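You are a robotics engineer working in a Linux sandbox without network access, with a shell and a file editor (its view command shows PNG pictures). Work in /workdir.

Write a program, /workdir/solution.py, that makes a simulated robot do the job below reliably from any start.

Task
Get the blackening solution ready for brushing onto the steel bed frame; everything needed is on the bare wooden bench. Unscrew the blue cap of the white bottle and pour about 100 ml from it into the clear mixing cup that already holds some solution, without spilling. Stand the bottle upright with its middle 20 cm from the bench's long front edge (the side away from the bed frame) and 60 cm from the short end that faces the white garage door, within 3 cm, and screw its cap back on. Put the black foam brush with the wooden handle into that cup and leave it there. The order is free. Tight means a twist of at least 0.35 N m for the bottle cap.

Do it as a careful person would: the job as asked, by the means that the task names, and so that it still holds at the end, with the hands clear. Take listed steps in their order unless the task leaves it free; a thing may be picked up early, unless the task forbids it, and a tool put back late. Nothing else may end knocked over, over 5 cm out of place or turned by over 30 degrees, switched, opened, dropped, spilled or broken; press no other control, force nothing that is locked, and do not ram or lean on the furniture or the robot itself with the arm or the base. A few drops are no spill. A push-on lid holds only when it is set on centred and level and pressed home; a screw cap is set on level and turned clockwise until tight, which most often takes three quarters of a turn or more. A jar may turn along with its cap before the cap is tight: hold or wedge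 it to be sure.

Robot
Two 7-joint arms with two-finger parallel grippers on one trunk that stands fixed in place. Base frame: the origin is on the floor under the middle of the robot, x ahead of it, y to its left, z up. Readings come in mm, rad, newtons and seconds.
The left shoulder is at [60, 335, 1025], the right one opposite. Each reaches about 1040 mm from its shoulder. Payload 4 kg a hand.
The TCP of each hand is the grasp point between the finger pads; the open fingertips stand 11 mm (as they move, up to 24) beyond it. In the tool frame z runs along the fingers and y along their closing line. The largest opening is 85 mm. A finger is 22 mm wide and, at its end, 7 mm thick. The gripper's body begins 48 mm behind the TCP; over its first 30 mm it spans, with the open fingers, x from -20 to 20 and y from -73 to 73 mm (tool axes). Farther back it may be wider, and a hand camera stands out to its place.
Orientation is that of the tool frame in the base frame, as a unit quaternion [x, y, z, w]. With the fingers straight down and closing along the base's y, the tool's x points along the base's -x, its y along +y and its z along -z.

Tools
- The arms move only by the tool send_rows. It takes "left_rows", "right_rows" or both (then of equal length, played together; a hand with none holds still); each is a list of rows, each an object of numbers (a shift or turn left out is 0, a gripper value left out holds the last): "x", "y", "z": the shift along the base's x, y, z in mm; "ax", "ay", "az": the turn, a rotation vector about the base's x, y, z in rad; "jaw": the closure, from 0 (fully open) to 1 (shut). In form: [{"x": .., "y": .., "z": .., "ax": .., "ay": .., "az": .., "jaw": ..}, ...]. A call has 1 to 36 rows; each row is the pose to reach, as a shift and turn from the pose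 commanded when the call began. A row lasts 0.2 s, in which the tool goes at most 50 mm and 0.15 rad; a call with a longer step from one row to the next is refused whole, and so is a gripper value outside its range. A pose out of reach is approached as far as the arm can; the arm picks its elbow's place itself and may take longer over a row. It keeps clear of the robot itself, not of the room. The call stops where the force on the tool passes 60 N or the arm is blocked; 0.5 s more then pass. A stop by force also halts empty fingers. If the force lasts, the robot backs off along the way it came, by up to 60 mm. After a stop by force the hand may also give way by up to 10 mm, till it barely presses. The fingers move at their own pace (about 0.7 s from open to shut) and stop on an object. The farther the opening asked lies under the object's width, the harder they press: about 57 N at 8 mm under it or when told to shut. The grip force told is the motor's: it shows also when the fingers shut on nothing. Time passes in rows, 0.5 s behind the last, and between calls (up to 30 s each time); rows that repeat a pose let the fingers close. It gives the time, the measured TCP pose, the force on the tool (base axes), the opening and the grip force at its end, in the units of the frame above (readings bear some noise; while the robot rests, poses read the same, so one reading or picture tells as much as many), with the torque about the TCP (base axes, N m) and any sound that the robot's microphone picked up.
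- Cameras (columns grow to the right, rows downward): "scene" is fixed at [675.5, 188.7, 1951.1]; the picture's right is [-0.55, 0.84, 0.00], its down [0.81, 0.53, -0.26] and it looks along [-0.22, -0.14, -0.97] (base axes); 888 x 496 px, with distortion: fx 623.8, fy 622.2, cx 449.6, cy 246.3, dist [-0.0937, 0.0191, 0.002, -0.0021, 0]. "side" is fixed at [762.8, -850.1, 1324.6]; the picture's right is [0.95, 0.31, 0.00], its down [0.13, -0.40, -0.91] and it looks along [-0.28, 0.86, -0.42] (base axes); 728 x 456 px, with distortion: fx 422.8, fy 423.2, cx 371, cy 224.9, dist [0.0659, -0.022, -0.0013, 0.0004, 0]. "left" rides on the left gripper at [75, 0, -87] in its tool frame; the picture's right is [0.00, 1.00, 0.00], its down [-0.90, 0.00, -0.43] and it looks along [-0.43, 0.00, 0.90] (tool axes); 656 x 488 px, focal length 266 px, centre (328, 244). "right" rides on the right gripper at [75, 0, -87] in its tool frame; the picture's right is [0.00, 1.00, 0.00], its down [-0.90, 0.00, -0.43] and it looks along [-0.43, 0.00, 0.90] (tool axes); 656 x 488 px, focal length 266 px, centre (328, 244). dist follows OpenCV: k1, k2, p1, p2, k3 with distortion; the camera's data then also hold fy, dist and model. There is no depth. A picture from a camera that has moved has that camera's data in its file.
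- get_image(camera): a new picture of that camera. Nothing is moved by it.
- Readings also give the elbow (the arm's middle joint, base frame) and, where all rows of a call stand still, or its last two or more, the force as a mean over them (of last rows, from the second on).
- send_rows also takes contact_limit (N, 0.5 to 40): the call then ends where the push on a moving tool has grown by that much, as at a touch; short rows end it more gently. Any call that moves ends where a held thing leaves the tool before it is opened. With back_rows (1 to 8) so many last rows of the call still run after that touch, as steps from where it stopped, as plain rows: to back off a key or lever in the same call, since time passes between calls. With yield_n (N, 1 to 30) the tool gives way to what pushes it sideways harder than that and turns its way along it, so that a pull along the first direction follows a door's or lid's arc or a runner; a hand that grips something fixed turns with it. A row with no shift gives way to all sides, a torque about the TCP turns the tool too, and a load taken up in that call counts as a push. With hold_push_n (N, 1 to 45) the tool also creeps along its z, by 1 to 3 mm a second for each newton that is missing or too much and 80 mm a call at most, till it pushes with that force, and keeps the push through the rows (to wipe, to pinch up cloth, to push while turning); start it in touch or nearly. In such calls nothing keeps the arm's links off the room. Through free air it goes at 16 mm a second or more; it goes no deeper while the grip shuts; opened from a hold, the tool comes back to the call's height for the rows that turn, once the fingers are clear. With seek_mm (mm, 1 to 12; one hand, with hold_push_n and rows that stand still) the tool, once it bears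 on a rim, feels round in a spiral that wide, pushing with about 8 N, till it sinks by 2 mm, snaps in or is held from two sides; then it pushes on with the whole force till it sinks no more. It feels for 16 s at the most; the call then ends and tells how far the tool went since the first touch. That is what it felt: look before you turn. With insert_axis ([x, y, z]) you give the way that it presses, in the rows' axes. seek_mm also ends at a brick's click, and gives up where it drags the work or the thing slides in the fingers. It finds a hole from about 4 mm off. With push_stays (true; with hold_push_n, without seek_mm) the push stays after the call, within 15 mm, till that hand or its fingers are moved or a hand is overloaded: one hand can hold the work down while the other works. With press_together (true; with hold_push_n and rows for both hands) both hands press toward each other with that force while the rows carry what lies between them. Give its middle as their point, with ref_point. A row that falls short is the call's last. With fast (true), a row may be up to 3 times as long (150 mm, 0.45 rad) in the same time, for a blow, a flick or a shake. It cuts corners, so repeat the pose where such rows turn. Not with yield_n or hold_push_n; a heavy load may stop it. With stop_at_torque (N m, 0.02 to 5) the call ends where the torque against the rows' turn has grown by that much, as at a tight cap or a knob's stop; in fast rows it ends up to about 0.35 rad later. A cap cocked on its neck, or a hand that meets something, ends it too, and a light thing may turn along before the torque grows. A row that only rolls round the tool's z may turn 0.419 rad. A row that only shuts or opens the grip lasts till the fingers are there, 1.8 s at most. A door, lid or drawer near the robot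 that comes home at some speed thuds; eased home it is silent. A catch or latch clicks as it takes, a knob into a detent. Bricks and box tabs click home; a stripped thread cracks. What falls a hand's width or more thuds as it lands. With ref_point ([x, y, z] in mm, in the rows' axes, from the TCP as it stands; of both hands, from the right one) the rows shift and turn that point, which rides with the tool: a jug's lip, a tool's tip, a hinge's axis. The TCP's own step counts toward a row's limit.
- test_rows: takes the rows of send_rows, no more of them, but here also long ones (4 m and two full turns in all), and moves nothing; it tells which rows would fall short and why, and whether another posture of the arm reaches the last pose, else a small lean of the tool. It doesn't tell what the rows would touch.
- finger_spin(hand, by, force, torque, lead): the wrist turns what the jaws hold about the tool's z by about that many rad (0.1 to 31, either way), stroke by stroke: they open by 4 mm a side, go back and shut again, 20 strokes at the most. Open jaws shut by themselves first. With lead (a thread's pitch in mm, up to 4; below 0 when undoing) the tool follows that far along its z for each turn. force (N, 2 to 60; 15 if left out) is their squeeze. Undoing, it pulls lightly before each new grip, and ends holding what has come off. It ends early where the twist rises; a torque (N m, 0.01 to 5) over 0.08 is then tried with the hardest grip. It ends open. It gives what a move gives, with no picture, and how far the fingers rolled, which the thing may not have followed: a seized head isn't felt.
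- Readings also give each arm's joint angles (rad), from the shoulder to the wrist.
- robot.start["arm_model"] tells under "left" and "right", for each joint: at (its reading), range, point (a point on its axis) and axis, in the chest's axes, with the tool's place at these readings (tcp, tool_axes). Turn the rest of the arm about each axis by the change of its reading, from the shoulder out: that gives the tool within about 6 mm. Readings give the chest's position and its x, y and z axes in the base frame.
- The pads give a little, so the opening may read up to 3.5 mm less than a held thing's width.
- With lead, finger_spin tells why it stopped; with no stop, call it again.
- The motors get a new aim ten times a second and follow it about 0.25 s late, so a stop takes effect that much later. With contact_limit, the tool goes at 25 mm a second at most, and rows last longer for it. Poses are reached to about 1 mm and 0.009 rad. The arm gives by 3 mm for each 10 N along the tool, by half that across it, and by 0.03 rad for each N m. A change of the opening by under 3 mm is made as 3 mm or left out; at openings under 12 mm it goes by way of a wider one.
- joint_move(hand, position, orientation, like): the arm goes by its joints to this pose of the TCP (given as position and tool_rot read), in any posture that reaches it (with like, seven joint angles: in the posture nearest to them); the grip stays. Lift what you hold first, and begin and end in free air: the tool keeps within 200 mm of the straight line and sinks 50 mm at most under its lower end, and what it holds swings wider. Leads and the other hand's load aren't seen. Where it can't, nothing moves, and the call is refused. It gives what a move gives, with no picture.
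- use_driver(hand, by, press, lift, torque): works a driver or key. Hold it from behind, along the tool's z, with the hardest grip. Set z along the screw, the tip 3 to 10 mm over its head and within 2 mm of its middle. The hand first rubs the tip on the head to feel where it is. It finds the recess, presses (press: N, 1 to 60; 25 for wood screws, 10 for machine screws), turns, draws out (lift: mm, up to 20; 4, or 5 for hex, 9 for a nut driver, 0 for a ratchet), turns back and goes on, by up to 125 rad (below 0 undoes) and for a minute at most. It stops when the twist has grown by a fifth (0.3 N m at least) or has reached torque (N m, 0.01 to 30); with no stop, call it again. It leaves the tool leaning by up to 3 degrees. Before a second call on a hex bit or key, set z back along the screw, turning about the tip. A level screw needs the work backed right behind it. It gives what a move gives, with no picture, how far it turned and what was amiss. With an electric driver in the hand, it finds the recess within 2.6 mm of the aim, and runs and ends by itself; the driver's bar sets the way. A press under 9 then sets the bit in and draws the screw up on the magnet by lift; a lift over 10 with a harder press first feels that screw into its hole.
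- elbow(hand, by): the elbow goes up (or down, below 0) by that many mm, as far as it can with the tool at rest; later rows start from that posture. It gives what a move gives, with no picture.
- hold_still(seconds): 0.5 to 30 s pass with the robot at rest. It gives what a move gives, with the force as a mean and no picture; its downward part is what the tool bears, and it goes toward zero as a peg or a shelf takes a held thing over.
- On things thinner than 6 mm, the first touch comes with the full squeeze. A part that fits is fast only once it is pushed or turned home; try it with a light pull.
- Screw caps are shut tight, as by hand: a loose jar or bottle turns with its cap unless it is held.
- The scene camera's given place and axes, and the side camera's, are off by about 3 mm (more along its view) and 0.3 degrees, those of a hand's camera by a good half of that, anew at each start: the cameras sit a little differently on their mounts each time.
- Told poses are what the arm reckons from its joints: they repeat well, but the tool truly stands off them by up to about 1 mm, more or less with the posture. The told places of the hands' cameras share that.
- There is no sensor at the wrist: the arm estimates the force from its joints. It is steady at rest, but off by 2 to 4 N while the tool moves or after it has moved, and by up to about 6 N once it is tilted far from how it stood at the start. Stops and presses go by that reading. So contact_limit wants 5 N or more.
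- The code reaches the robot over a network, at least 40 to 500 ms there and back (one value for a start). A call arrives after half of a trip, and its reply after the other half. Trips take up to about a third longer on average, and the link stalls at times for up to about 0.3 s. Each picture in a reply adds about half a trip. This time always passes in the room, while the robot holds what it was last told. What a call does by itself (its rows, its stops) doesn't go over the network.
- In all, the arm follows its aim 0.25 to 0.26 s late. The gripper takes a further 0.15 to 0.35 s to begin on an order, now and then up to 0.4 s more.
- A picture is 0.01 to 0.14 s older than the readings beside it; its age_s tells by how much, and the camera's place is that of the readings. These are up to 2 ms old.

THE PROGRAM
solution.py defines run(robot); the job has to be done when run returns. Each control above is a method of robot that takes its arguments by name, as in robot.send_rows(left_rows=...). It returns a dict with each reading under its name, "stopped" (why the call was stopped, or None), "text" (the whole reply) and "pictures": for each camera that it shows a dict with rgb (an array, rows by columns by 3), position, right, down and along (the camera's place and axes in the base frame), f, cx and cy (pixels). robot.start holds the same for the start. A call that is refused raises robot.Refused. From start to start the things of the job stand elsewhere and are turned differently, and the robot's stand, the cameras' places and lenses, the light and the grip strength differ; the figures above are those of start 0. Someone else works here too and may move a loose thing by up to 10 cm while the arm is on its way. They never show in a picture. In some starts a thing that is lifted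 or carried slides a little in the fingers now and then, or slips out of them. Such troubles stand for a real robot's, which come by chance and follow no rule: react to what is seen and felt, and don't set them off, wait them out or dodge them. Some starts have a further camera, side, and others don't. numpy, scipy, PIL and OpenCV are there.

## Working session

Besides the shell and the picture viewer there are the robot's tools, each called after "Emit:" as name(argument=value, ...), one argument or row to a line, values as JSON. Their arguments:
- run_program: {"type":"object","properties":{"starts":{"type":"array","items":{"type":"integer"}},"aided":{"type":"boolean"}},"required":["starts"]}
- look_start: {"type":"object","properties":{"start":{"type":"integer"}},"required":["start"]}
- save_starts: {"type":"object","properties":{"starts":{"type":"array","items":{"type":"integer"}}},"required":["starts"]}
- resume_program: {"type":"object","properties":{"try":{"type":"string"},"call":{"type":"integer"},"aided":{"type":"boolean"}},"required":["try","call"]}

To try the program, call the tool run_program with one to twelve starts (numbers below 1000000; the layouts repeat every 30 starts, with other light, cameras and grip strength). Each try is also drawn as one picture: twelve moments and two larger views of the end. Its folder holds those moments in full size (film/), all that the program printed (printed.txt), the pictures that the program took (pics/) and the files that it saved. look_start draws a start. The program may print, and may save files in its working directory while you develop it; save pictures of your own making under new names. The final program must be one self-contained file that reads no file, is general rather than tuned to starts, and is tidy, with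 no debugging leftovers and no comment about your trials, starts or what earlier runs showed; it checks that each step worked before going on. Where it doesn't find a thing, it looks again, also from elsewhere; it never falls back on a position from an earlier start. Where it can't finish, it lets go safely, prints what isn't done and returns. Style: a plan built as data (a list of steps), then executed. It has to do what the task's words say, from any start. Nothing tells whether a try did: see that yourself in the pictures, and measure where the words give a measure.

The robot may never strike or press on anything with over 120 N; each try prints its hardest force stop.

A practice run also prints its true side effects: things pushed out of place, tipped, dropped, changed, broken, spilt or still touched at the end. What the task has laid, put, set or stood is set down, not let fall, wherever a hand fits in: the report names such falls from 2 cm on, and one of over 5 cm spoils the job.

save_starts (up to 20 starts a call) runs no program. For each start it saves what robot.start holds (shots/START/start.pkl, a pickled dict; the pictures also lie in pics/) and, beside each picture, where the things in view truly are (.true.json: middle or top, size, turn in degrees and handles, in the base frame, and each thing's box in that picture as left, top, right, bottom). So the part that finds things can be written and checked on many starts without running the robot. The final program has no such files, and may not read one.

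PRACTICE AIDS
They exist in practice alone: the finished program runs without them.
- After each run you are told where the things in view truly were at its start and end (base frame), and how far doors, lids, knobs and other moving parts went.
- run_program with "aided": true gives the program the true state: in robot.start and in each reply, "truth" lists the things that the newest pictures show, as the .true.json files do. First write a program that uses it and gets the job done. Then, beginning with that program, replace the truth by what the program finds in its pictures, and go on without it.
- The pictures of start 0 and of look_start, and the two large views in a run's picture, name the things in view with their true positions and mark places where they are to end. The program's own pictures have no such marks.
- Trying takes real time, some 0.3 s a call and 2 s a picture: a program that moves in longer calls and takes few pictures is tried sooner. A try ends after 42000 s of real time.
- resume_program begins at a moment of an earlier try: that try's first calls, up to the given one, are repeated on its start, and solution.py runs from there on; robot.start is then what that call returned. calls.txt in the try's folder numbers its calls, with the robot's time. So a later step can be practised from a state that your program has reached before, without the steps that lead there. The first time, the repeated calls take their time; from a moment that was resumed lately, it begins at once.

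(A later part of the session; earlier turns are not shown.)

```bash
cd /workdir && cat src/f_plan.py
```

```text
# ---------------------------------------------------------------- planning

GRIP_PITCH, GRIP_HEIGHT, GRIP_SHORT, STAND_OFF = rad(13), 83.0, 2.0, 115.0
CAP_GRIP, CAP_LOOK, CAP_OPENING, BENCH_SHY, WRIST_END = 7.0, 91.0, 52.0, 2.0, 2.6
LOW_CARRY, HIGH_CARRY = 26.0, RIM_HEIGHT + 26
LIP_BEYOND, LIP_CLEARANCE, DRY_TILT, MOST_TILT = 2.0, 11.0, rad(56), rad(108)
BRUSH_OPENING, BRUSH_STAND_OFF, BRUSH_CARRY, HANDLE_END = 64.0, 100.0, 40.0, -62.0

BOTTLE_BALLS = np.vstack([np.c_[26 * heading(rad(np.arange(0, 360, 45.0))) + 11 * UP, np.full(8, 12.0)],
                          [(0, 0, 38, 38), (0, 0, 76, 38), (0, 0, 112, 38), (0, 0, 145, 22), (0, 0, 160, 19)]])
CAP_BALLS = np.array([(0.0, 0.0, 14.0, 20.0)])
TURNING_HAND = np.array([(0, 0, 10, 35), (0, 0, -50, 70), (0, 0, -125, 110), (0, 0, -240, 55)], float)
BRUSH_BALLS = np.array([(x, 0, 0, 8) for x in (-80, -60, -40, -20, 0, 20)]
                       + [(x, y, 0, 10) for x in (31, 47, 63, 79) for y in (-17, 0, 17)], float)


class Grip:
    """Where a held thing's frame lies in the tool frame."""

    def __init__(self, tool_p, tool_R):
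        """From the tool's pose in the thing's frame."""
        self.tool_p, self.tool_R = tool_p, tool_R

    def tool(self, p, R):
        """The tool's pose with the thing at p, R."""
        return p + apply(R, self.tool_p), R @ self.tool_R

    def thing(self, p, R):
        """The thing's pose with the tool at p, R."""
        R = R @ np.swapaxes(self.tool_R, -1, -2)
        return p - apply(R, self.tool_p), R

    def after(self, p, R):
        """The grip after the thing has slid to p, R in its own frame."""
        return Grip((self.tool_p - p) @ R, R.T @ self.tool_R)

    def load(self, balls):
        return place_balls(balls, *self.thing(np.zeros(3), np.eye(3)))


SIDE_GRIP = Grip(np.array([-GRIP_SHORT, 0, GRIP_HEIGHT]), tool_axes(0.0, GRIP_PITCH))


def slid(slide):
    """The foot and axes of a bottle whose mouth has gone forward, aside and up, and that leans forward, by so much."""
    axes = turn((0, 1, 0), slide[..., 3])
    return slide[..., :3] + NECK_TOP * (UP - axes[..., 2]), axes


def cheapest(cost, what):
    if not np.isfinite(cost).any():
        raise NoWay(f"there is no way to {what}")
    return np.argmin(cost)


def side_approach(xy, yaw, back):
    """The tool's pose that far back from holding the standing bottle."""
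    return SIDE_GRIP.tool(on_bench(xy) - np.asarray(back)[..., None] * heading(yaw), turn(UP, yaw))


def side_costs(hand, xy):
    """Directions from which to take or leave the bottle standing at xy, and their costs."""
    yaws = rad(np.arange(-120, 121, 5.0))
    p, R = side_approach(xy, yaws[:, None], np.linspace(0, STAND_OFF, 4))
    p = np.concatenate([p, p[:, -1:] + 60 * UP], 1)
    return yaws, hand.cost(p, R, hand_balls(FULL_OPENING), ("bottle", "bench", "brush"))


def plan_level_way(hand, grip, balls, start, end, lifts, skip):
    """A way between two places (x, y, height, yaw) for a held thing with these balls: its cost and the tool's poses."""
    t, bends, others = np.linspace(0, 1, 13)[:, None], (-140.0, -75, -35, 0, 35, 75, 140), hand.other.balls
    dx, dy, lift, dyaw = grid(bends, bends, lifts, rad([-35, 0, 35]))
    way = start + t * (end - start) + 4 * t * (1 - t) * np.c_[dx, dy, 0 * dx, dyaw][:, None]
    way[..., 2] = lift[:, None]
    way = np.concatenate([np.tile(start, (len(way), 1, 1)), way, np.tile(end, (len(way), 1, 1))], 1)
    at, axes = on_bench(way, way[..., 2]), turn(UP, way[..., 3])
    p, R = grip.tool(at, axes)
    load = place_balls(balls, at, axes)
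    load_gap = np.minimum(hand.room.clearance(load, skip), gap_between(load, others))[:, 1:-1].min(1)
    cost = (hand.cost(p, R, hand_balls(hand.width), skip, others) + strain(load_gap, 6, 26)
            + np.hypot(dx, dy) / 400 + np.abs(dyaw) / 4 + (lift - min(lifts)) / 250
            + np.mean((np.maximum(100 - hand.room.bench.measure(way)[..., 0], 0) / 45) ** 2, 1))
    best = np.argmin(cost)
    return cost[best], (p[best, 1:-1], R[best, 1:-1])


def plan_carry(hand, grip, start, end):
    """The cost of carrying the bottle between two places, and the way."""
    lifts = [lift for lift in (LOW_CARRY, 50.0, HIGH_CARRY, HIGH_CARRY + 60) if lift >= max(start[2], end[2]) - 12]
    return plan_level_way(hand, grip, BOTTLE_BALLS, start, end, lifts or [start[2]], ("bottle", "bench"))


def best_carry(hand, grip, start, ends, costs, what):
    """Among the cheapest ends, the best one together with the way there."""
    best = (np.inf,)
    for k in np.argsort(costs)[:10]:
        if costs[k] < best[0]:
            cost, way = plan_carry(hand, grip, start, ends[k])
            best = min(best, (costs[k] + 0.5 * cost, ends[k], way), key=lambda choice: choice[0])
    if not np.isfinite(best[0]):
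        raise NoWay(f"there is no way to {what}")
    return best[1:]


def standing_gap(room, xy):
    """How far the bottle would stand from other things at each place."""
    return room.clearance(place_balls(BOTTLE_BALLS, on_bench(xy), np.eye(3)), ("bottle", "bench"))


def over_cap(hand, xy, top):
    """The tool's poses for holding, and for looking at, a cap whose top is that high at each place."""
    p = on_bench(xy[..., None, :], top + np.array([CAP_GRIP, CAP_LOOK + 20]))
    toward = p[..., :1, :] - hand.arm.shoulder
    return p, tool_axes(np.arctan2(toward[..., 1], toward[..., 0]), np.pi / 2)


def work_costs(left, right, places):
    """The cost of working the cap with the bottle at each place (x, y, height, yaw)."""
    room, taking = left.room, NO_BALLS
    if room.cap is not None:
        taking = place_balls(TURNING_HAND, *over_cap(right, room.cap, CAP_HEIGHT)).reshape(-1, 4)
    p, R = side_approach(places[:, None], places[:, None, 3], np.array([0, 40.0]))
    bottles = place_balls(BOTTLE_BALLS, on_bench(places), np.eye(3))
    return (right.cost(*over_cap(right, places, CAP_TOP), TURNING_HAND, ("bottle",))
            + left.cost(p, R, hand_balls(FULL_OPENING), ("bottle", "bench", "brush"), taking)
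            + strain(np.minimum(standing_gap(room, places), gap_between(bottles, taking)), 10, 45)
            + strain(room.bench.measure(places)[:, 0], BOTTLE_RADIUS + 12, BOTTLE_RADIUS + 45)
            + 2 * np.maximum(places[:, 3] - rad(10), 0))


def plan_work_spot(left, right, grip, start):
    """Where to stand the bottle so that both hands can work on it, and the way there."""
    from_front, from_end, yaw = grid(np.arange(55, 230, 20.0), np.arange(350, 950, 30.0), rad(np.arange(-80, 26, 15.0)))
    places = np.c_[left.room.bench.point(from_front, from_end), 0 * yaw, yaw]
    costs = work_costs(left, right, places) + norm(places[:, :2] - start[:2]) / 1200 + np.abs(yaw - start[3]) / 10
    return best_carry(left, grip, start, places, costs, "stand the bottle within reach of both hands")


def plan_cap_spot(hand):
    """A bare place on the bench for the cap, well away from the other hand."""
    from_front, from_end = grid(np.arange(45, 260, 15.0), np.arange(400, 1200, 20.0))
    xy = hand.room.bench.point(from_front, from_end)
    p, R = over_cap(hand, xy, CAP_HEIGHT)
    apart = gap_between(place_balls(TURNING_HAND, p, R).reshape(len(xy), -1, 4), hand.other.balls)
    costs = (hand.cost(p, R, TURNING_HAND, ("bench", "cap"), least=-15) + strain(apart, 15, 150)
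             + strain(from_front, 30, 120) + norm(xy - hand.arm.shoulder[:2]) / 1000)
    return xy[cheapest(costs, "lay the cap down")]


def pour_poses(grip, cup, yaw, side, tilt):
    """The tool's pose with the bottle tilted to one side of its heading, clear of the rim.

    Upright, the bottle is beside the cup; as it tilts, its lip comes over the cup's middle.
    """
    tilt = np.asarray(tilt, float)
    back = NECK_TOP - np.linspace(0, NECK_TOP, 85)
    bulge = np.interp(NECK_TOP - back, *BOTTLE.T) - NECK_RADIUS
    sine, cosine = np.sin(tilt)[..., None], np.cos(tilt)[..., None]
    over_cup = bulge * cosine - back * sine > -LIP_BEYOND - RIM_RADIUS - LIP_CLEARANCE
    height = RIM_HEIGHT + LIP_CLEARANCE + 15 * ramp(tilt, rad(40), 0)
    height = height + np.max((back * cosine + bulge * sine) * over_cup, -1)
    side = np.asarray(side, float)[..., None]
    R = turn(side * heading(yaw), tilt) @ turn(UP, yaw)
    beyond = LIP_BEYOND - 60 * ramp(tilt, rad(45), 0)[..., None]
    lip = on_bench(cup, height) + beyond * side * heading(yaw - np.pi / 2)
    p, R = grip.tool(lip - apply(R, NECK_TOP * UP - side * (0, NECK_RADIUS, 0)), R)
    balls = place_balls(hand_balls(2 * BOTTLE_RADIUS), p, R)
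    room = (balls[..., 3] + LIP_CLEARANCE) ** 2 - np.maximum(norm(balls[..., :2] - cup) - RIM_RADIUS, 0) ** 2
    lift = (BENCH_TOP + RIM_HEIGHT + np.sqrt(np.abs(room)) - balls[..., 2]) * (room > 0)
    return p + lift.max(-1, initial=0)[..., None] * UP, R


CAMERA_AT = np.array([75.0, 0.0, -87.0])
CAMERA_AXES = np.array([[0, 1, 0], [-0.903, 0, -0.429], [-0.429, 0, 0.903]])


def watch_costs(hand, cup):
    """Poses from which the hand's camera looks down into the cup, past its own fingers, and their costs."""
    toward = cup - hand.arm.shoulder[:2]
    look, distance, steep, down, aside, roll = grid(
        np.arctan2(toward[1], toward[0]) + rad(np.arange(-100, 101, 20.0)), (280, 330, 390), rad([55, 60, 66]),
        rad([0, 8, 16, 24]), rad([-32, -16, 0, 16, 32]), rad(np.arange(-135, 181, 45.0)))
    sight = tool_axes(look, steep, roll)
    eye = on_bench(cup, 35) + 40 * heading(look) - distance[:, None] * sight[..., 2]
    R = sight @ turn((0, 1, 0), down) @ turn((1, 0, 0), aside)
    p = eye - apply(R, CAMERA_AT)
    seen = (rings([(0, 42), (RIM_HEIGHT, RIM_RADIUS + 8)], on_bench(cup)) - eye[:, None]) @ R @ CAMERA_AXES.T
    u, v = np.moveaxis(seen[..., :2] / np.maximum(seen[..., 2:], 1e-3), -1, 0)
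    fine = (np.abs(u).max(1) < 1.0) & (v.min(1) > -0.85) & ((v - 0.3 * np.abs(u)).max(1) < 0.03)
    fine &= norm((p + 14 * R[..., 2])[:, :2] - cup) > RIM_RADIUS + 25
    p, R, eye = p[fine], R[fine], eye[fine]
    cost = hand.cost(p[:, None] + np.array([0, 50.0])[:, None] * UP, R[:, None], hand.body, ("bottle",), least=15)
    cost += ((distance - 280) / 300 + 2 * np.abs(steep - rad(61)) + np.abs(aside) / 5 + np.abs(roll) / 20)[fine]
    order = np.argsort(cost)[:min(900, np.isfinite(cost).sum())]
    return p[order], R[order], eye[order], cost[order]


def in_sight(eyes, cup, balls):
    """For each eye, the share of the liquid's far edge that the balls leave free."""
    away = np.arctan2(cup[1] - eyes[:, 1], cup[0] - eyes[:, 0])
    edge = on_bench(cup, 45) + 41 * heading(away[:, None] + rad(np.arange(-50, 51, 12.5)))
    ray = eyes[:, None] - edge
    ray /= norm(ray)[..., None]
    offsets = balls[:, :3] - edge[..., None, :]
    passing = norm(offsets) ** 2 - np.einsum("erbi,eri->erb", offsets, ray) ** 2
    return np.all(passing > balls[:, 3] ** 2, -1).mean(-1)


def plan_pour(left, right, grip, start, spurned):
    """The heading and side for pouring, the way there, and the pose from which the right hand watches.

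    Spurned are places from which watching has failed.
    """
    room, cup = left.room, left.room.cup
    yaws, sides = grid(rad(np.arange(-100, 101, 10.0)), (-1, 1))
    tilts = rad([0, 22, 45, 68, 88, np.degrees(MOST_TILT)])
    p, R = pour_poses(grip, cup, yaws[:, None], sides[:, None], tilts)
    loads = place_balls(grip.load(BOTTLE_BALLS), p, R)
    costs = (left.cost(p, R, hand_balls(left.width), ("bottle", "cup"))
             + strain(room.clearance(loads, ("bottle", "cup")).min(1), 12, 40)
             + np.abs(yaws - rad(-25)) / 6)
    watch_p, watch_R, eye, watch_cost = watch_costs(right, cup)
    for place in spurned:
        watch_cost += 2 * ramp(norm(eye - place), 130, 30)
    watcher = right.arm.balls(watch_p, watch_R, right.arm.solve(watch_p, watch_R)[1], right.body)
    best = (np.inf,)
    for k in np.argsort(costs)[:24]:
        if not len(watch_cost) or costs[k] + watch_cost.min() >= best[0]:
            break
        pourer = left.arm.balls(p[k], R[k], left.arm.solve(p[k], R[k])[1], left.body)
        watching = (watch_cost + strain(gap_between(watcher, pourer.reshape(-1, 4)), 20, 70)
                    + strain(in_sight(eye, cup, pourer[3:5].reshape(-1, 4)), 0.3, 0.9))
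        w = np.argmin(watching)
        if costs[k] + watching[w] < best[0]:
            foot = grip.thing(p[k, 0], R[k, 0])[0]
            cost, way = plan_carry(left, grip, start, np.r_[foot - BENCH_TOP * UP, yaws[k]])
            choice = (costs[k] + watching[w] + 0.5 * cost, yaws[k], sides[k], way, (watch_p[w], watch_R[w]))
            if choice[0] < best[0]: info = (costs[k], watch_cost[w], watching[w], in_sight(eye[w:w + 1], cup, pourer[3:5].reshape(-1, 4))[0], *(eye[w] - on_bench(cup)), *watch_R[w][:, 2])  #dbg
            best = min(best, choice, key=lambda c: c[0])
    if not np.isfinite(best[0]):
        raise NoWay("there is no way to pour into the cup and watch it")
    note("pour plan cost %.2f yaw %d side %d" % (best[0], np.degrees(best[1]), best[2]), np.array(info))  #dbg
    return best[1:]


def brush_grip(along, pitch, roll=0.0):
    """The grip on the lying brush's handle, with the fingertips just off the bench."""
    reach = finger_reach(2 * HANDLE_RADIUS)
    height = reach * np.sin(pitch) + 11 * abs(np.cos(pitch)) + 1.5
    return Grip(np.array([along - (reach - 16) * np.cos(pitch), 0, height - FOAM_HEIGHT / 2]), tool_axes(0.0, pitch, roll))


DIP_GRIPS = [brush_grip(HANDLE_END, pitch) for pitch in rad([42, 50, 58])]
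RELAY_GRIPS = [brush_grip(*how) for how in zip(*grid((0, HANDLE_END), rad([50, 70, 90, 110, 130]), (0, np.pi)))]

LEANS = rad([0, -14, 14])

# A hand takes the lying brush with a grip and carries it, level, to an end; a dip is the yaw and lean for going on into the cup.
Move = namedtuple("Move", "hand grip end cost dip")


def swung(slide):
    """The frame of a brush whose handle has gone forward and aside between the pads, and has turned, by so much."""
    axes = turn((0, 1, 0), slide[..., 2])
    return slide * (1, 1, 0) + HANDLE_END * ((1, 0, 0) - axes[..., 0]), axes


def way_in(p, R):
    """The way of the open hand to the handle."""
    return p[..., None, :] - np.array([BRUSH_STAND_OFF, 60, 25, 0])[:, None] * R[..., None, :, 2]


def pick_costs(hand, grip, poses):
    """The cost of getting to the handle of the brush that lies at each pose."""
    p, R = grip.tool(*level(poses))
    path = np.concatenate([way_in(p, R), p[:, None] + BRUSH_CARRY * UP], 1)
    return hand.cost(path, R[:, None], hand_balls(BRUSH_OPENING), ("brush", "bench"), hand.other.balls, 0, 25)


def resting_costs(room, poses):
    """What it costs that the brush at each pose is near other things, or near an edge that it could fall over."""
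    balls = place_balls(BRUSH_BALLS, *level(poses))
    return (strain(room.clearance(balls, ("brush", "bench")), 12, 50)
            + 1.5 * strain(room.bench.measure(balls).min((1, 2)), 20, 130))


def dipping(cup, yaw, lean, height):
    """The frame of the brush with its foam down in the cup's middle, and that high over the cup's floor."""
    R = turn(UP, yaw) @ turn((0, 1, 0), np.pi / 2 + lean)
    return on_bench(cup, CUP_FLOOR + FOAM_LENGTH / 2 + height) - (BRUSH_LENGTH - FOAM_LENGTH) / 2 * R[..., 0], R


def backing_away(p, R):
    """The way of the open hand from the brush in the cup."""
    return p[..., None, :] - np.array([40, 90.0])[:, None] * R[..., None, :, 2]


def dip_costs(hand, grip, yaw, lean):
    """The cost of lowering the brush into the cup, and of backing away, for each yaw and lean."""
    p, R = grip.tool(*dipping(hand.room.cup, yaw[:, None], lean[:, None], np.linspace(HIGH_CARRY, 0, 3)))
    path = np.concatenate([p, backing_away(p[:, -1], R[:, 0])], 1)
    return hand.cost(path, R, hand_balls(BRUSH_OPENING), ("brush",), hand.other.balls, 4, 20) + 3 * lean ** 2


def brush_yaw(axes):
    """The direction that the foam has when the brush is tilted back to level."""
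    return np.arctan2(-axes[..., 0, 1], axes[..., 1, 1])


def rising(poses, middle, axes):
    """The frames of the brush from level at the poses to hanging in those frames; the foam goes up first, then across."""
    t = np.linspace(0, 1, 11)
    turned, shifted = ramp(t, 0.1, 1), np.c_[ramp(t, 0.4, 1), ramp(t, 0.4, 1), ramp(t, 0, 0.5)]
    spin, pitch = wrap(brush_yaw(axes) - poses[..., 2]), np.arctan2(-axes[..., 2, 0], axes[..., 2, 2])
    R = turn(UP, poses[..., 2:] + spin[..., None] * turned) @ turn((0, 1, 0), pitch[..., None] * turned)
    first, last = (p + Brush.TIP * frame[..., 0] for p, frame in (level(poses, BRUSH_CARRY), (middle, axes)))
    return first[..., None, :] + shifted * (last - first)[..., None, :] - Brush.TIP * R[..., 0], R


def rising_costs(hand, grip, frames):
    return (hand.cost(*grip.tool(*frames), hand_balls(2 * HANDLE_RADIUS), ("brush",), hand.other.balls)
            + strain(hand.room.clearance(place_balls(BRUSH_BALLS, *frames), ("brush",)).min(1), 6, 25))


def stages(hand, grip, xy, distances, yaws):
    """Poses for the level brush with its foam's end at those distances from a place, and their costs."""
    around, away, yaw = grid(rad(np.arange(0, 360, 30.0)), distances, yaws)
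    poses = np.c_[xy + (away[:, None] * heading(around) - Brush.TIP * heading(yaw))[:, :2], yaw]
    return poses, resting_costs(hand.room, poses) + 0.5 * pick_costs(hand, grip, poses)


def plan_dips(hand, grip, yaws):
    """Poses beside the cup for the level brush, the cost of going on from each into the cup, and the yaw and lean there."""
    poses, costs = stages(hand, grip, hand.room.cup, (100, 140), yaws)
    best = np.argsort(costs)[:min(200, np.isfinite(costs).sum())]
    index, spin, lean = grid(best, rad(np.arange(-160, 161, 40.0)), LEANS)
    poses, yaw = poses[index], poses[index, 2] + spin
    costs = costs[index] + dip_costs(hand, grip, yaw, lean) + np.abs(spin) / 4
    fine = np.flatnonzero(np.isfinite(costs))
    costs[fine] += rising_costs(hand, grip, rising(poses[fine], *dipping(hand.room.cup, yaw[fine], lean[fine], HIGH_CARRY)))
    best = np.argsort(costs)[:np.isfinite(costs).sum()]
    best = best[np.unique(index[best], return_index=True)[1]]
    return poses[best], costs[best], np.c_[yaw, lean][best]


def plan_sinking(hand, grip):
    """The way on which the lifted brush gets level again, close over a free part of the bench."""
    middle, axes = grip.thing(hand.p, hand.R)
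    tip, yaw = middle + Brush.TIP * axes[:, 0], brush_yaw(axes)
    poses, costs = stages(hand, grip, tip[:2], np.arange(20, 301, 40.0), yaw + rad(np.arange(-160, 161, 20.0)))
    poses, costs = poses[np.isfinite(costs)], costs[np.isfinite(costs)]
    middles, frames = (part[:, -2::-1] for part in rising(poses, middle, axes))
    costs += rising_costs(hand, grip, (middles, frames)) + distance_costs(np.append(middle[:2], yaw), poses)
    best = cheapest(costs, "lay the brush down")
    return grip.tool(middles[best], frames[best])


def distance_costs(starts, ends):
    return norm(ends[..., :2] - starts[..., :2]) / 600 + np.abs(ends[..., 2] - starts[..., 2]) / 8


def few_cheapest(costs, poses, count):
    """Which of the brush's poses are the cheapest among those that lie well apart."""
    chosen = []
    while len(chosen) < count and np.isfinite(costs).any():
        chosen.append(np.argmin(costs))
        costs = np.where(distance_costs(poses[chosen[-1]], poses) < 0.15, np.inf, costs)
    return chosen


def guess_costs(brush, moves):
    """The cost of each of one grip's moves from that pose, as if nothing stood in the straight way."""
    costs = moves.cost + pick_costs(moves.hand, moves.grip, brush[None]) + distance_costs(brush, moves.end)
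    fine = np.flatnonzero(np.isfinite(costs))
    straight = brush + np.linspace(0, 1, 9)[:, None] * (moves.end[fine, None] - brush)
    costs[fine] += moves.hand.reach(*moves.grip.tool(*level(straight, BRUSH_CARRY)))[0]
    return costs


def plan_brush_way(brush, move):
    """The cost of carrying the level brush from that pose to the move's end, and the way."""
    start, end = np.insert(brush, 2, BRUSH_CARRY), np.insert(move.end, 2, BRUSH_CARRY)
    return plan_level_way(move.hand, move.grip, BRUSH_BALLS, start, end, [BRUSH_CARRY], ("brush", "bench"))


def best_move(brush, choices):
    """The best move from that pose, with its whole cost."""
    guesses, best = [], Move(None, None, None, np.inf, None)
    for moves in choices:
        costs = guess_costs(brush, moves)
        guesses += [Move(moves.hand, moves.grip, moves.end[k], costs[k], moves.dip[k]) for k in few_cheapest(costs, moves.end, 6)]
    for move in sorted(guesses, key=lambda guess: guess.cost)[:60]:
        if move.cost < best.cost:
            best = min(best, move._replace(cost=move.cost + 0.5 * plan_brush_way(brush, move)[0]), key=lambda m: m.cost)
    return best


def plan_pick(hands, brush):
    """How to move the lying brush on.

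    Where no grip leads from here into the cup, the move has no dip: the brush is laid down at its end and taken anew.
    """
    room, yaws = hands[0].room, brush[2] + rad(np.arange(-280, 281, 20.0))
    dips = [Move(hand, grip, *plan_dips(hand, grip, yaws)) for hand in hands for grip in DIP_GRIPS]

    def relays(rests, onward):
        costs = onward + resting_costs(room, rests) + 0.6
        return [Move(hand, grip, rests, costs + pick_costs(hand, grip, rests) + grip.tool_R[0, 2] ** 2, [None] * len(rests))
                for hand in hands for grip in RELAY_GRIPS]

    from_front, from_end, yaw = grid((80, 120, 160, 200), np.arange(250, 1000, 60.0), yaws)
    rests = np.c_[room.bench.point(from_front, from_end), yaw]
    rests = rests[np.isfinite(resting_costs(room, rests))]
    onward = np.min([pick_costs(moves.hand, moves.grip, rests)
                     + (moves.cost + distance_costs(rests[:, None], moves.end)).min(1, initial=np.inf) for moves in dips], 0)
    rests, onward = rests[np.isfinite(onward)], onward[np.isfinite(onward)]
    rests = rests[few_cheapest(np.min([guess_costs(brush, moves) for moves in relays(rests, onward)], 0), rests, 24)]
    move = best_move(brush, dips + relays(rests, np.array([best_move(rest, dips).cost for rest in rests])))
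    if not np.isfinite(move.cost):
        raise NoWay("there is no way to take the brush")
    m = move; note("brush plan %.2f" % m.cost, m.hand.name, "along %d pitch %d rolled %d" % (m.grip.tool_p[0], np.degrees(np.arccos(m.grip.tool_R[0, 2])), m.grip.tool_R[1, 1] > 0), "by", m.end - brush, "to", room.bench.measure(m.end), "yaw %d" % np.degrees(wrap(m.end[2])), "RELAY" if m.dip is None else "spin %d lean %d" % tuple(np.degrees([m.dip[0] - m.end[2], m.dip[1]])))  #dbg
    return move
```

```bash
cd /workdir && sed -n 1,400p src/g_job.py
```

```text
# ---------------------------------------------------------------- the job

BOTTLE_SQUEEZE, CAP_SQUEEZE = 2 * BOTTLE_RADIUS - 12.5, 2 * CAP_RADIUS - 9
# What a thing must score to count as seen: anywhere, near where it was, and from close by.
LEAST_SCORES = {"bottle": (0.52, 0.52, 0.36), "cup": (0.58, 0.42, 0.42), "brush": (0.66, 0.6, 0.5), "cap": (0.62, 0.62, 0.62)}
RUNNING_EXCESS = 13.0    # by so many millilitres the level looks too high while the stream runs
ATTEMPTS = 8

Hold = namedtuple("Hold", "hand grip")


class Job:
    """The state of the work, and its steps. A step that has failed can be begun again."""

    def __init__(self, robot):
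        self.link = Link(robot)
        self.left, self.right = self.hands = Hand(self.link, "left"), Hand(self.link, "right")
        self.left.other, self.right.other = self.right, self.left
        self.room = None
        self.scene_error = np.zeros(3)    # what has to be added to places that the scene camera shows
        self.grip = None                  # how the left hand holds the bottle
        self.bottle_sight = None          # where its camera saw the bottle when it was taken
        self.capped = True                # the cap is on the neck
        self.cap_seat = None              # how high the left camera saw the cap when it was tight
        self.cap_aim = None               # where the right camera sees a top that is straight under it, in tool axes
        self.cap_sight = None             # where it saw the cap when that was taken
        self.cup_held = None              # the millilitres in the cup before pouring
        self.poured = 0.0
        self.spurned = []                 # places from which the level in the cup was not to be seen
        self.brush_hold = None            # the hand with the brush, and its grip

    # ------------------------------------------------------------ looking

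    def overview(self, camera="scene"):
        picture = dict(self.link.picture(camera))
        if camera == "scene":
            picture["position"] = picture["position"] + self.scene_error
        circle = heading(rad(np.arange(0, 360, 45.0))) @ np.array([picture["right"], picture["down"], picture["along"]])
        return View(picture, [ball[:3] + 0.85 * ball[3] * circle for hand in self.hands for ball in hand.balls])

    def spot(self, name, view, near=None, radius=0):
        """Where the view shows the thing, or None."""
        close = near is not None and norm(view.origin - on_bench(near)) < 480
        if name == "brush":
            pose, value = find_brush(view, self.room, near, radius)
        else:
            score = {"cup": rim_score if close else cup_score, "cap": loose_cap_score,
                     "bottle": bottle_score if self.capped else open_bottle_score}[name]
            cup = None if name == "cup" else self.room.cup
            pose, value = find_round(lambda v, xy: score(v, xy) * (cup is None or norm(xy - cup) > RIM_RADIUS),
                                     view, self.room, near, radius)
        note("t %.0f" % self.link.readings["clock"], name, "close" if close else "far", pose, "%.2f" % value)  #dbg
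        return pose if value >= LEAST_SCORES[name][int(near is not None) + int(close)] else None

    def park(self):
        """Takes the hands out of the way, the steeper one first, but for the one that holds the bottle."""
        for hand in sorted(self.hands, key=lambda hand: hand.R[2, 2]):
            if hand is self.right or self.grip is None:
                hand.park()

    def views(self):
        """Ever more looks at the bench: from above, from the free hands, and from the side."""
        yield self.overview()
        self.park()
        yield self.overview()
        for hand in self.hands:
            for y in () if len(hand.load) else (1.0, 0.1):
                p, R = hand.arm.shoulder * (1, y, 1) + (450, 0, 110), tool_axes(0.0, rad(66))
                if np.isfinite(hand.plan_travel(p, R)[0]):
                    hand.travel(p, R)
                    yield hand.view()
                    hand.park()
        if "side" in self.link.robot.start["pictures"]:
            yield self.overview("side")

    def search(self, name):
        """Notes where the thing is, looking near where it was and then anywhere. Tells whether it is found."""
        known = getattr(self.room, name)
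        for view in self.views():
            pose = None if known is None else self.spot(name, view, known, 125)
            if pose is None:
                pose = self.spot(name, view)
            if pose is not None:
                self.note_place(name, pose)
                return True
        return False

    def locate(self, name):
        if not self.search(name):
            raise Trouble(f"the {name} is nowhere to be seen")
        return getattr(self.room, name)

    def note_place(self, name, pose):
        """Takes over a place seen from afar if the thing has been moved; a closer look may have told the old one."""
        known = getattr(self.room, name)
        if known is None or norm(pose[:2] - known[:2]) > 13 or np.abs(wrap(pose[2:] - known[2:])).sum() > 0.08:
            if known is not None: note("MOVED", name, known, pose)  #dbg
            setattr(self.room, name, pose)

    def update(self):
        """Notes where the things on the bench are now, as far as the scene camera shows them. Gives its view."""
        view = self.overview()
        self.room.set_clutter(carve([view], self.room, self.room.heights))
        for name in LEAST_SCORES:
            known = getattr(self.room, name)
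            pose = None if known is None else self.spot(name, view, known, 125)
            if pose is not None:
                self.note_place(name, pose)
        return view

    def look_around(self):
        """Cuts the clutter down to what further looks leave of it."""
        for view in self.views():
            self.room.set_clutter(carve([view], self.room, self.room.heights))

    def survey(self):
        views = [self.overview(), self.left.view(), self.right.view()]
        bench = find_bench(views)
        if bench is None:
            self.set_room(Room(Bench((400.0, 700.0), 0.0)))
            views = list(self.views())[1:]
            bench = find_bench(views)
            if bench is None:
                raise Trouble("the bench's edges are not to be seen")
        note("bench", bench.corner, bench.yaw)  #dbg
        self.set_room(Room(bench))
        for name in ("cup", "bottle", "brush"):
            setattr(self.room, name, self.spot(name, views[0]))
        self.room.set_clutter(find_clutter(views, self.room))
        for name in ("cup", "bottle", "brush"):
            if getattr(self.room, name) is None and self.search(name):
                self.room.set_clutter(find_clutter(views, self.room))

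    def set_room(self, room):
        self.room = self.left.room = self.right.room = room

    # ------------------------------------------------------------ the bottle

    def take_bottle(self):
        """Takes the bottle from the side, looking again all the way in."""
        if self.grip is not None:
            return self.see_bottle()
        left, room = self.left, self.room
        self.right.park()
        if left.width < FULL_OPENING - 3:
            left.grip(FULL_OPENING)
        for _ in range(ATTEMPTS):
            yaws, costs = side_costs(left, self.locate("bottle"))
            yaw = yaws[cheapest(costs + np.abs(yaws - rad(-35)) / 8, "take the bottle")]
            left.travel(*side_approach(room.bottle, yaw, STAND_OFF))
            if self.close_in(yaw):
                return self.squeeze_bottle()
        raise Trouble("the bottle was never where the hand went")

    def close_in(self, yaw):
        """Brings the open fingers round the bottle. Tells whether it has stayed where it was."""
        left, room = self.left, self.room
        for back, leeway in ((60.0, 25.0), (0.0, 12.0)):
            xy = self.spot("bottle", left.view(), room.bottle, 20)
            if xy is None or norm(xy - room.bottle) > leeway:
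                if not back:
                    left.go(*side_approach(room.bottle, yaw, STAND_OFF))
                return False
            room.bottle = xy
            yaws, costs = side_costs(left, xy)
            if np.isinf(costs[np.argmin(np.abs(yaws - yaw))]):
                return False
            left.go(*side_approach(xy, yaw, back), step=16)
        return True

    def squeeze_bottle(self):
        """Closes the fingers on the middle of the bottle that stands between them."""
        left = self.left
        slide, self.capped = self.sight_bottle()
        if abs(slide[0]) > 4:
            left.go(left.p + slide[0] * SIDE_GRIP.thing(left.p, left.R)[1][:, 0], step=10)
        left.grip(BOTTLE_SQUEEZE)
        self.grip, left.load, self.room.bottle = SIDE_GRIP, SIDE_GRIP.load(BOTTLE_BALLS), None
        self.check_bottle()
        self.bottle_sight, self.capped = self.sight_bottle()

    def holds_bottle(self):
        return abs(self.left.width - 2 * BOTTLE_RADIUS) < 8 and self.left.read("grasp_force") > 15

    def check_bottle(self):
        if not self.holds_bottle():
            raise Trouble("the bottle is not in the hand")

    def sight_bottle(self):
        """How the left camera sees the bottle, from where it belongs between the fingers, and whether its cap is on."""
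        view, (origin, frame) = self.left.view(), SIDE_GRIP.thing(self.left.p, self.left.R)

        def pose(slide):
            foot, axes = slid(slide)
            return origin + foot @ frame.T, axes[..., 2] @ frame.T

        slide, value = find_within(lambda s: held_score(view, *pose(s)), (-28, -3, -30, -0.3), (24, 3, 10, 0.25), (2, 1, 1.5, 0.06))
        note("held", slide, "%.2f" % value, wears_cap(view, *pose(slide)), self.left.width)  #dbg
        if value < 0.45:
            raise Trouble("the bottle is not to be seen between the fingers")
        return slide, wears_cap(view, *pose(slide))

    def see_bottle(self):
        """Notes whether the standing bottle's cap is on, or how the lifted bottle sits between the fingers now."""
        self.check_bottle()
        slide, capped = self.sight_bottle()
        if self.bottle_place()[2] < 3:
            self.capped = capped
        else:
            self.grip = SIDE_GRIP.after(*slid((slide - self.bottle_sight * (0, 0, 1, 0)) * (1, 0, 1, abs(slide[3]) > 0.045)))
            self.left.load = self.grip.load(BOTTLE_BALLS)

    def bottle_slide(self):
        """How far the pads have moved on the bottle."""
        return norm(self.grip.tool_p - SIDE_GRIP.tool_p)

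    def bottle_place(self):
        """The held bottle's x, y, height over the bench and heading."""
        foot, axes = self.grip.thing(self.left.p, self.left.R)
        return np.r_[foot - BENCH_TOP * UP, np.arctan2(axes[1, 0], axes[0, 0])]

    def carry(self, p, R):
        """Lifts the bottle and takes it along the way."""
        self.left.go(p[0], R[0], step=15)
        self.check_bottle()
        self.left.go(p[1:], R[1:], step=22, swing=0.08)
        self.see_bottle()

    def set_down(self, place):
        """Lowers the bottle till it stands, and lets it settle between the open fingers."""
        p, R = self.grip.tool(on_bench(place), turn(UP, place[3]))
        self.left.go(p + 15 * UP, R, step=15)
        self.left.touch(p - 1.0 * UP, force=9)
        self.check_bottle()
        note("set down", self.bottle_place())  #dbg
        self.room.bottle = self.bottle_place()[:2]
        self.left.grip(FULL_OPENING)
        self.grip, self.left.load = None, NO_BALLS

    def stand_for_work(self):
        """Has the bottle stand, freshly held, where the right hand reaches its top."""
        self.take_bottle()
        self.update()
        place = self.bottle_place()
        cost = work_costs(self.left, self.right, place[None])[0]
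        note("work cost here %.2f" % cost, place)  #dbg
        if place[2] < 3 and self.grip is SIDE_GRIP and cost < 0.9:
            return
        self.right.park()
        place, way = plan_work_spot(self.left, self.right, self.grip, place)
        note("work spot", place)  #dbg
        self.carry(*way)
        self.set_down(place)
        self.left.go(*side_approach(self.room.bottle, place[3], 0.0))
        self.squeeze_bottle()

    def leave_bottle(self, spots, costs):
        """Stands the held bottle on the best of the spots, backs away and looks whether it stands there."""
        start = self.bottle_place()
        spot = spots[cheapest(costs, "find room for the bottle")]
        yaws, costs = side_costs(self.left, spot)
        ends = np.c_[np.tile(spot, (len(yaws), 1)), 0 * yaws, yaws]
        place, way = best_carry(self.left, self.grip, start, ends, costs + np.abs(yaws - start[3]) / 8, "bring the bottle there")
        self.carry(*way)
        self.set_down(place)
        self.left.go(*side_approach(self.room.bottle, place[3], STAND_OFF), step=20)
        xy = self.spot("bottle", self.left.view(), spot, 30)
        if xy is None or norm(xy - spot) > 12:
            raise Trouble("the bottle does not stand where it should")
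        self.left.park()

    def place_bottle(self):
        self.take_bottle()
        self.right.park()
        self.update()
        offsets = np.vstack([r * heading(rad(np.arange(0, 360, 45.0)))[:, :2] for r in (0, 8, 16)])
        spots = self.room.bench.point(GOAL_FROM_FRONT, GOAL_FROM_END) + offsets
        self.leave_bottle(spots, strain(standing_gap(self.room, spots), 2, 10) + norm(offsets) / 16)

    def stand_bottle_aside(self):
        if self.grip is not None:
            spots = self.room.bench.point(*grid(np.arange(80, 230, 20.0), np.arange(150, 800, 30.0)))
            self.leave_bottle(spots, strain(standing_gap(self.room, spots), 10, 70) + norm(spots - self.left.p[:2]) / 1000)

    # ------------------------------------------------------------ the cap

    def look_down(self, view, score, xy):
        """The place of a round top under the right hand."""
        found, value = find_round(score, view, self.room, xy, 20)
        note("top", found, "%.2f" % value, xy)  #dbg
        if value < 0.4:
            raise Trouble("what the hand came for is not under it")
        return found

    def reach_round_cap(self, score, xy, top, wrist):
        """Brings the open fingers round the cap; two looks from opposite sides cancel the camera's own error."""
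        right, over, half_turn = self.right, on_bench(xy, top + CAP_LOOK), np.copysign(np.pi, wrist)
        right.grip(CAP_OPENING)
        right.travel(over, right.upright(over, wrist - half_turn))
        first = self.look_down(right.view(), score, xy)
        right.roll(half_turn * right.arm.sense[6])
        second = self.look_down(right.view(), score, xy)
        if norm(first - second) > 10:
            raise Trouble("the two looks at the cap disagree")
        xy, R = (first + second) / 2, tool_axes(np.arctan2(right.R[1, 0], right.R[0, 0]), np.pi / 2)
        self.cap_aim = (on_bench(second) - on_bench(xy)) @ R
        right.go(on_bench(xy, top + CAP_GRIP + np.array([60, 26])), R, step=15)
        if right.touch(on_bench(xy, top + CAP_GRIP), force=10, step=4):
            right.go(on_bench(xy, top + CAP_LOOK), R, step=15)
            raise Trouble("the fingers met something on their way round the cap")

    def holds_cap(self):
        return abs(self.right.width - 2 * CAP_RADIUS) < 4 and self.right.read("grasp_force") > 5

    def see_cap(self, view):
        """Where the right camera sees the held cap, from where it belongs, in tool axes."""
        p, R = self.right.p, self.right.R
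        shift, value = find_within(lambda s: held_cap_score(view, p + (s + (CAP_GRIP + CAP_HEIGHT) * UP) @ R.T, -R[:, 2]),
                                   (-10, -4, -22), (10, 4, 16), (1, 0.7, 1.5))
        note("cap in hand", shift, "%.2f" % value, self.right.width)  #dbg
        if value < 0.3 or not self.holds_cap():
            raise Trouble("the cap is not in the hand")
        return shift

    def spin(self, **how):
        """Turns the cap. Tells why that has stopped."""
        text = self.link.call("finger_spin", hand="right", force=40, **how)["text"]
        note("spin", how, self.right.p, self.right.width, self.right.read("joint angles"), text[text.find("fingers rolled"):].replace("\n", " | "))  #dbg
        self.check_bottle()
        return text.partition("stopped:")[2].strip()

    def cap_level(self):
        """How high the left camera sees the cap on the held bottle; endless where it sees none."""
        view, place = self.left.view(), self.bottle_place()
        seat = on_bench(place, CAP_TOP - CAP_HEIGHT)
        foot, value = find_within(lambda p: worn_cap_score(view, p), seat - (16, 16, 8), seat + (16, 16, 14), (1.5, 1.5, 1))
        note("cap seen at", foot - on_bench(place), "%.2f" % value)  #dbg
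        return foot[2] if value > 0.35 else np.inf

    def unscrew(self):
        right = self.right
        if self.cap_seat is None:
            self.cap_seat = self.cap_level()
        self.reach_round_cap(top_score, self.bottle_place()[:2], CAP_TOP, -WRIST_END)
        for _ in range(3):
            self.spin(by=-14.0, torque=1.5, lead=-3.0)
            if self.holds_cap():
                break
        else:
            raise Trouble("the cap has not come off")
        right.load = CAP_BALLS
        right.go(on_bench(right.p, CAP_TOP + 60), step=8)
        self.see_bottle()
        if self.capped:
            raise Trouble("the cap is still on the neck")

    def lay_cap(self):
        """Lays the cap on the bench if the right hand has it."""
        right = self.right
        if right.load is CAP_BALLS:
            xy = plan_cap_spot(right)
            right.travel(on_bench(xy, 75), right.upright(on_bench(xy, 75)))
            shift = self.see_cap(right.view())
            right.go(on_bench(xy, CAP_HEIGHT + CAP_GRIP + max(shift[2], 0) + 14), step=15)
            right.touch(on_bench(xy, CAP_HEIGHT + CAP_GRIP + 1), force=8)
            note("cap laid", right.p)  #dbg
            right.grip(CAP_OPENING)
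            right.load, self.room.cap = NO_BALLS, xy
            right.go(on_bench(xy, CAP_HEIGHT + CAP_LOOK), step=20)
            self.room.cap = self.look_down(right.view(), loose_cap_score, xy)

    def take_cap(self):
        right = self.right
        self.reach_round_cap(loose_cap_score, self.locate("cap"), CAP_HEIGHT + BENCH_SHY, WRIST_END)
        right.grip(CAP_SQUEEZE)
        self.cap_sight = self.see_cap(right.view())
        if abs(self.cap_sight[0]) > 7:
            raise Trouble("the cap is not in the middle of the fingers")
        right.load, self.room.cap = CAP_BALLS, None
        right.go(on_bench(right.p, CAP_LOOK), step=12)

    def uncap(self):
        if self.right.load is not CAP_BALLS:
            self.stand_for_work()
            if self.capped:
                self.unscrew()
        self.lay_cap()
        if self.room.cap is None:
            self.search("cap")

    def set_cap_on(self):
        """Brings the held cap down over the neck and leaves it there, with the fingers round it."""
        right, xy = self.right, self.bottle_place()[:2]
        over, on_rim = on_bench(xy, CAP_TOP + CAP_LOOK), NECK_TOP + CAP_HEIGHT + CAP_GRIP + BENCH_SHY
        R = right.upright(over, WRIST_END)
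        right.travel(over, R)
        for _ in range(2):
            view = right.view()
```

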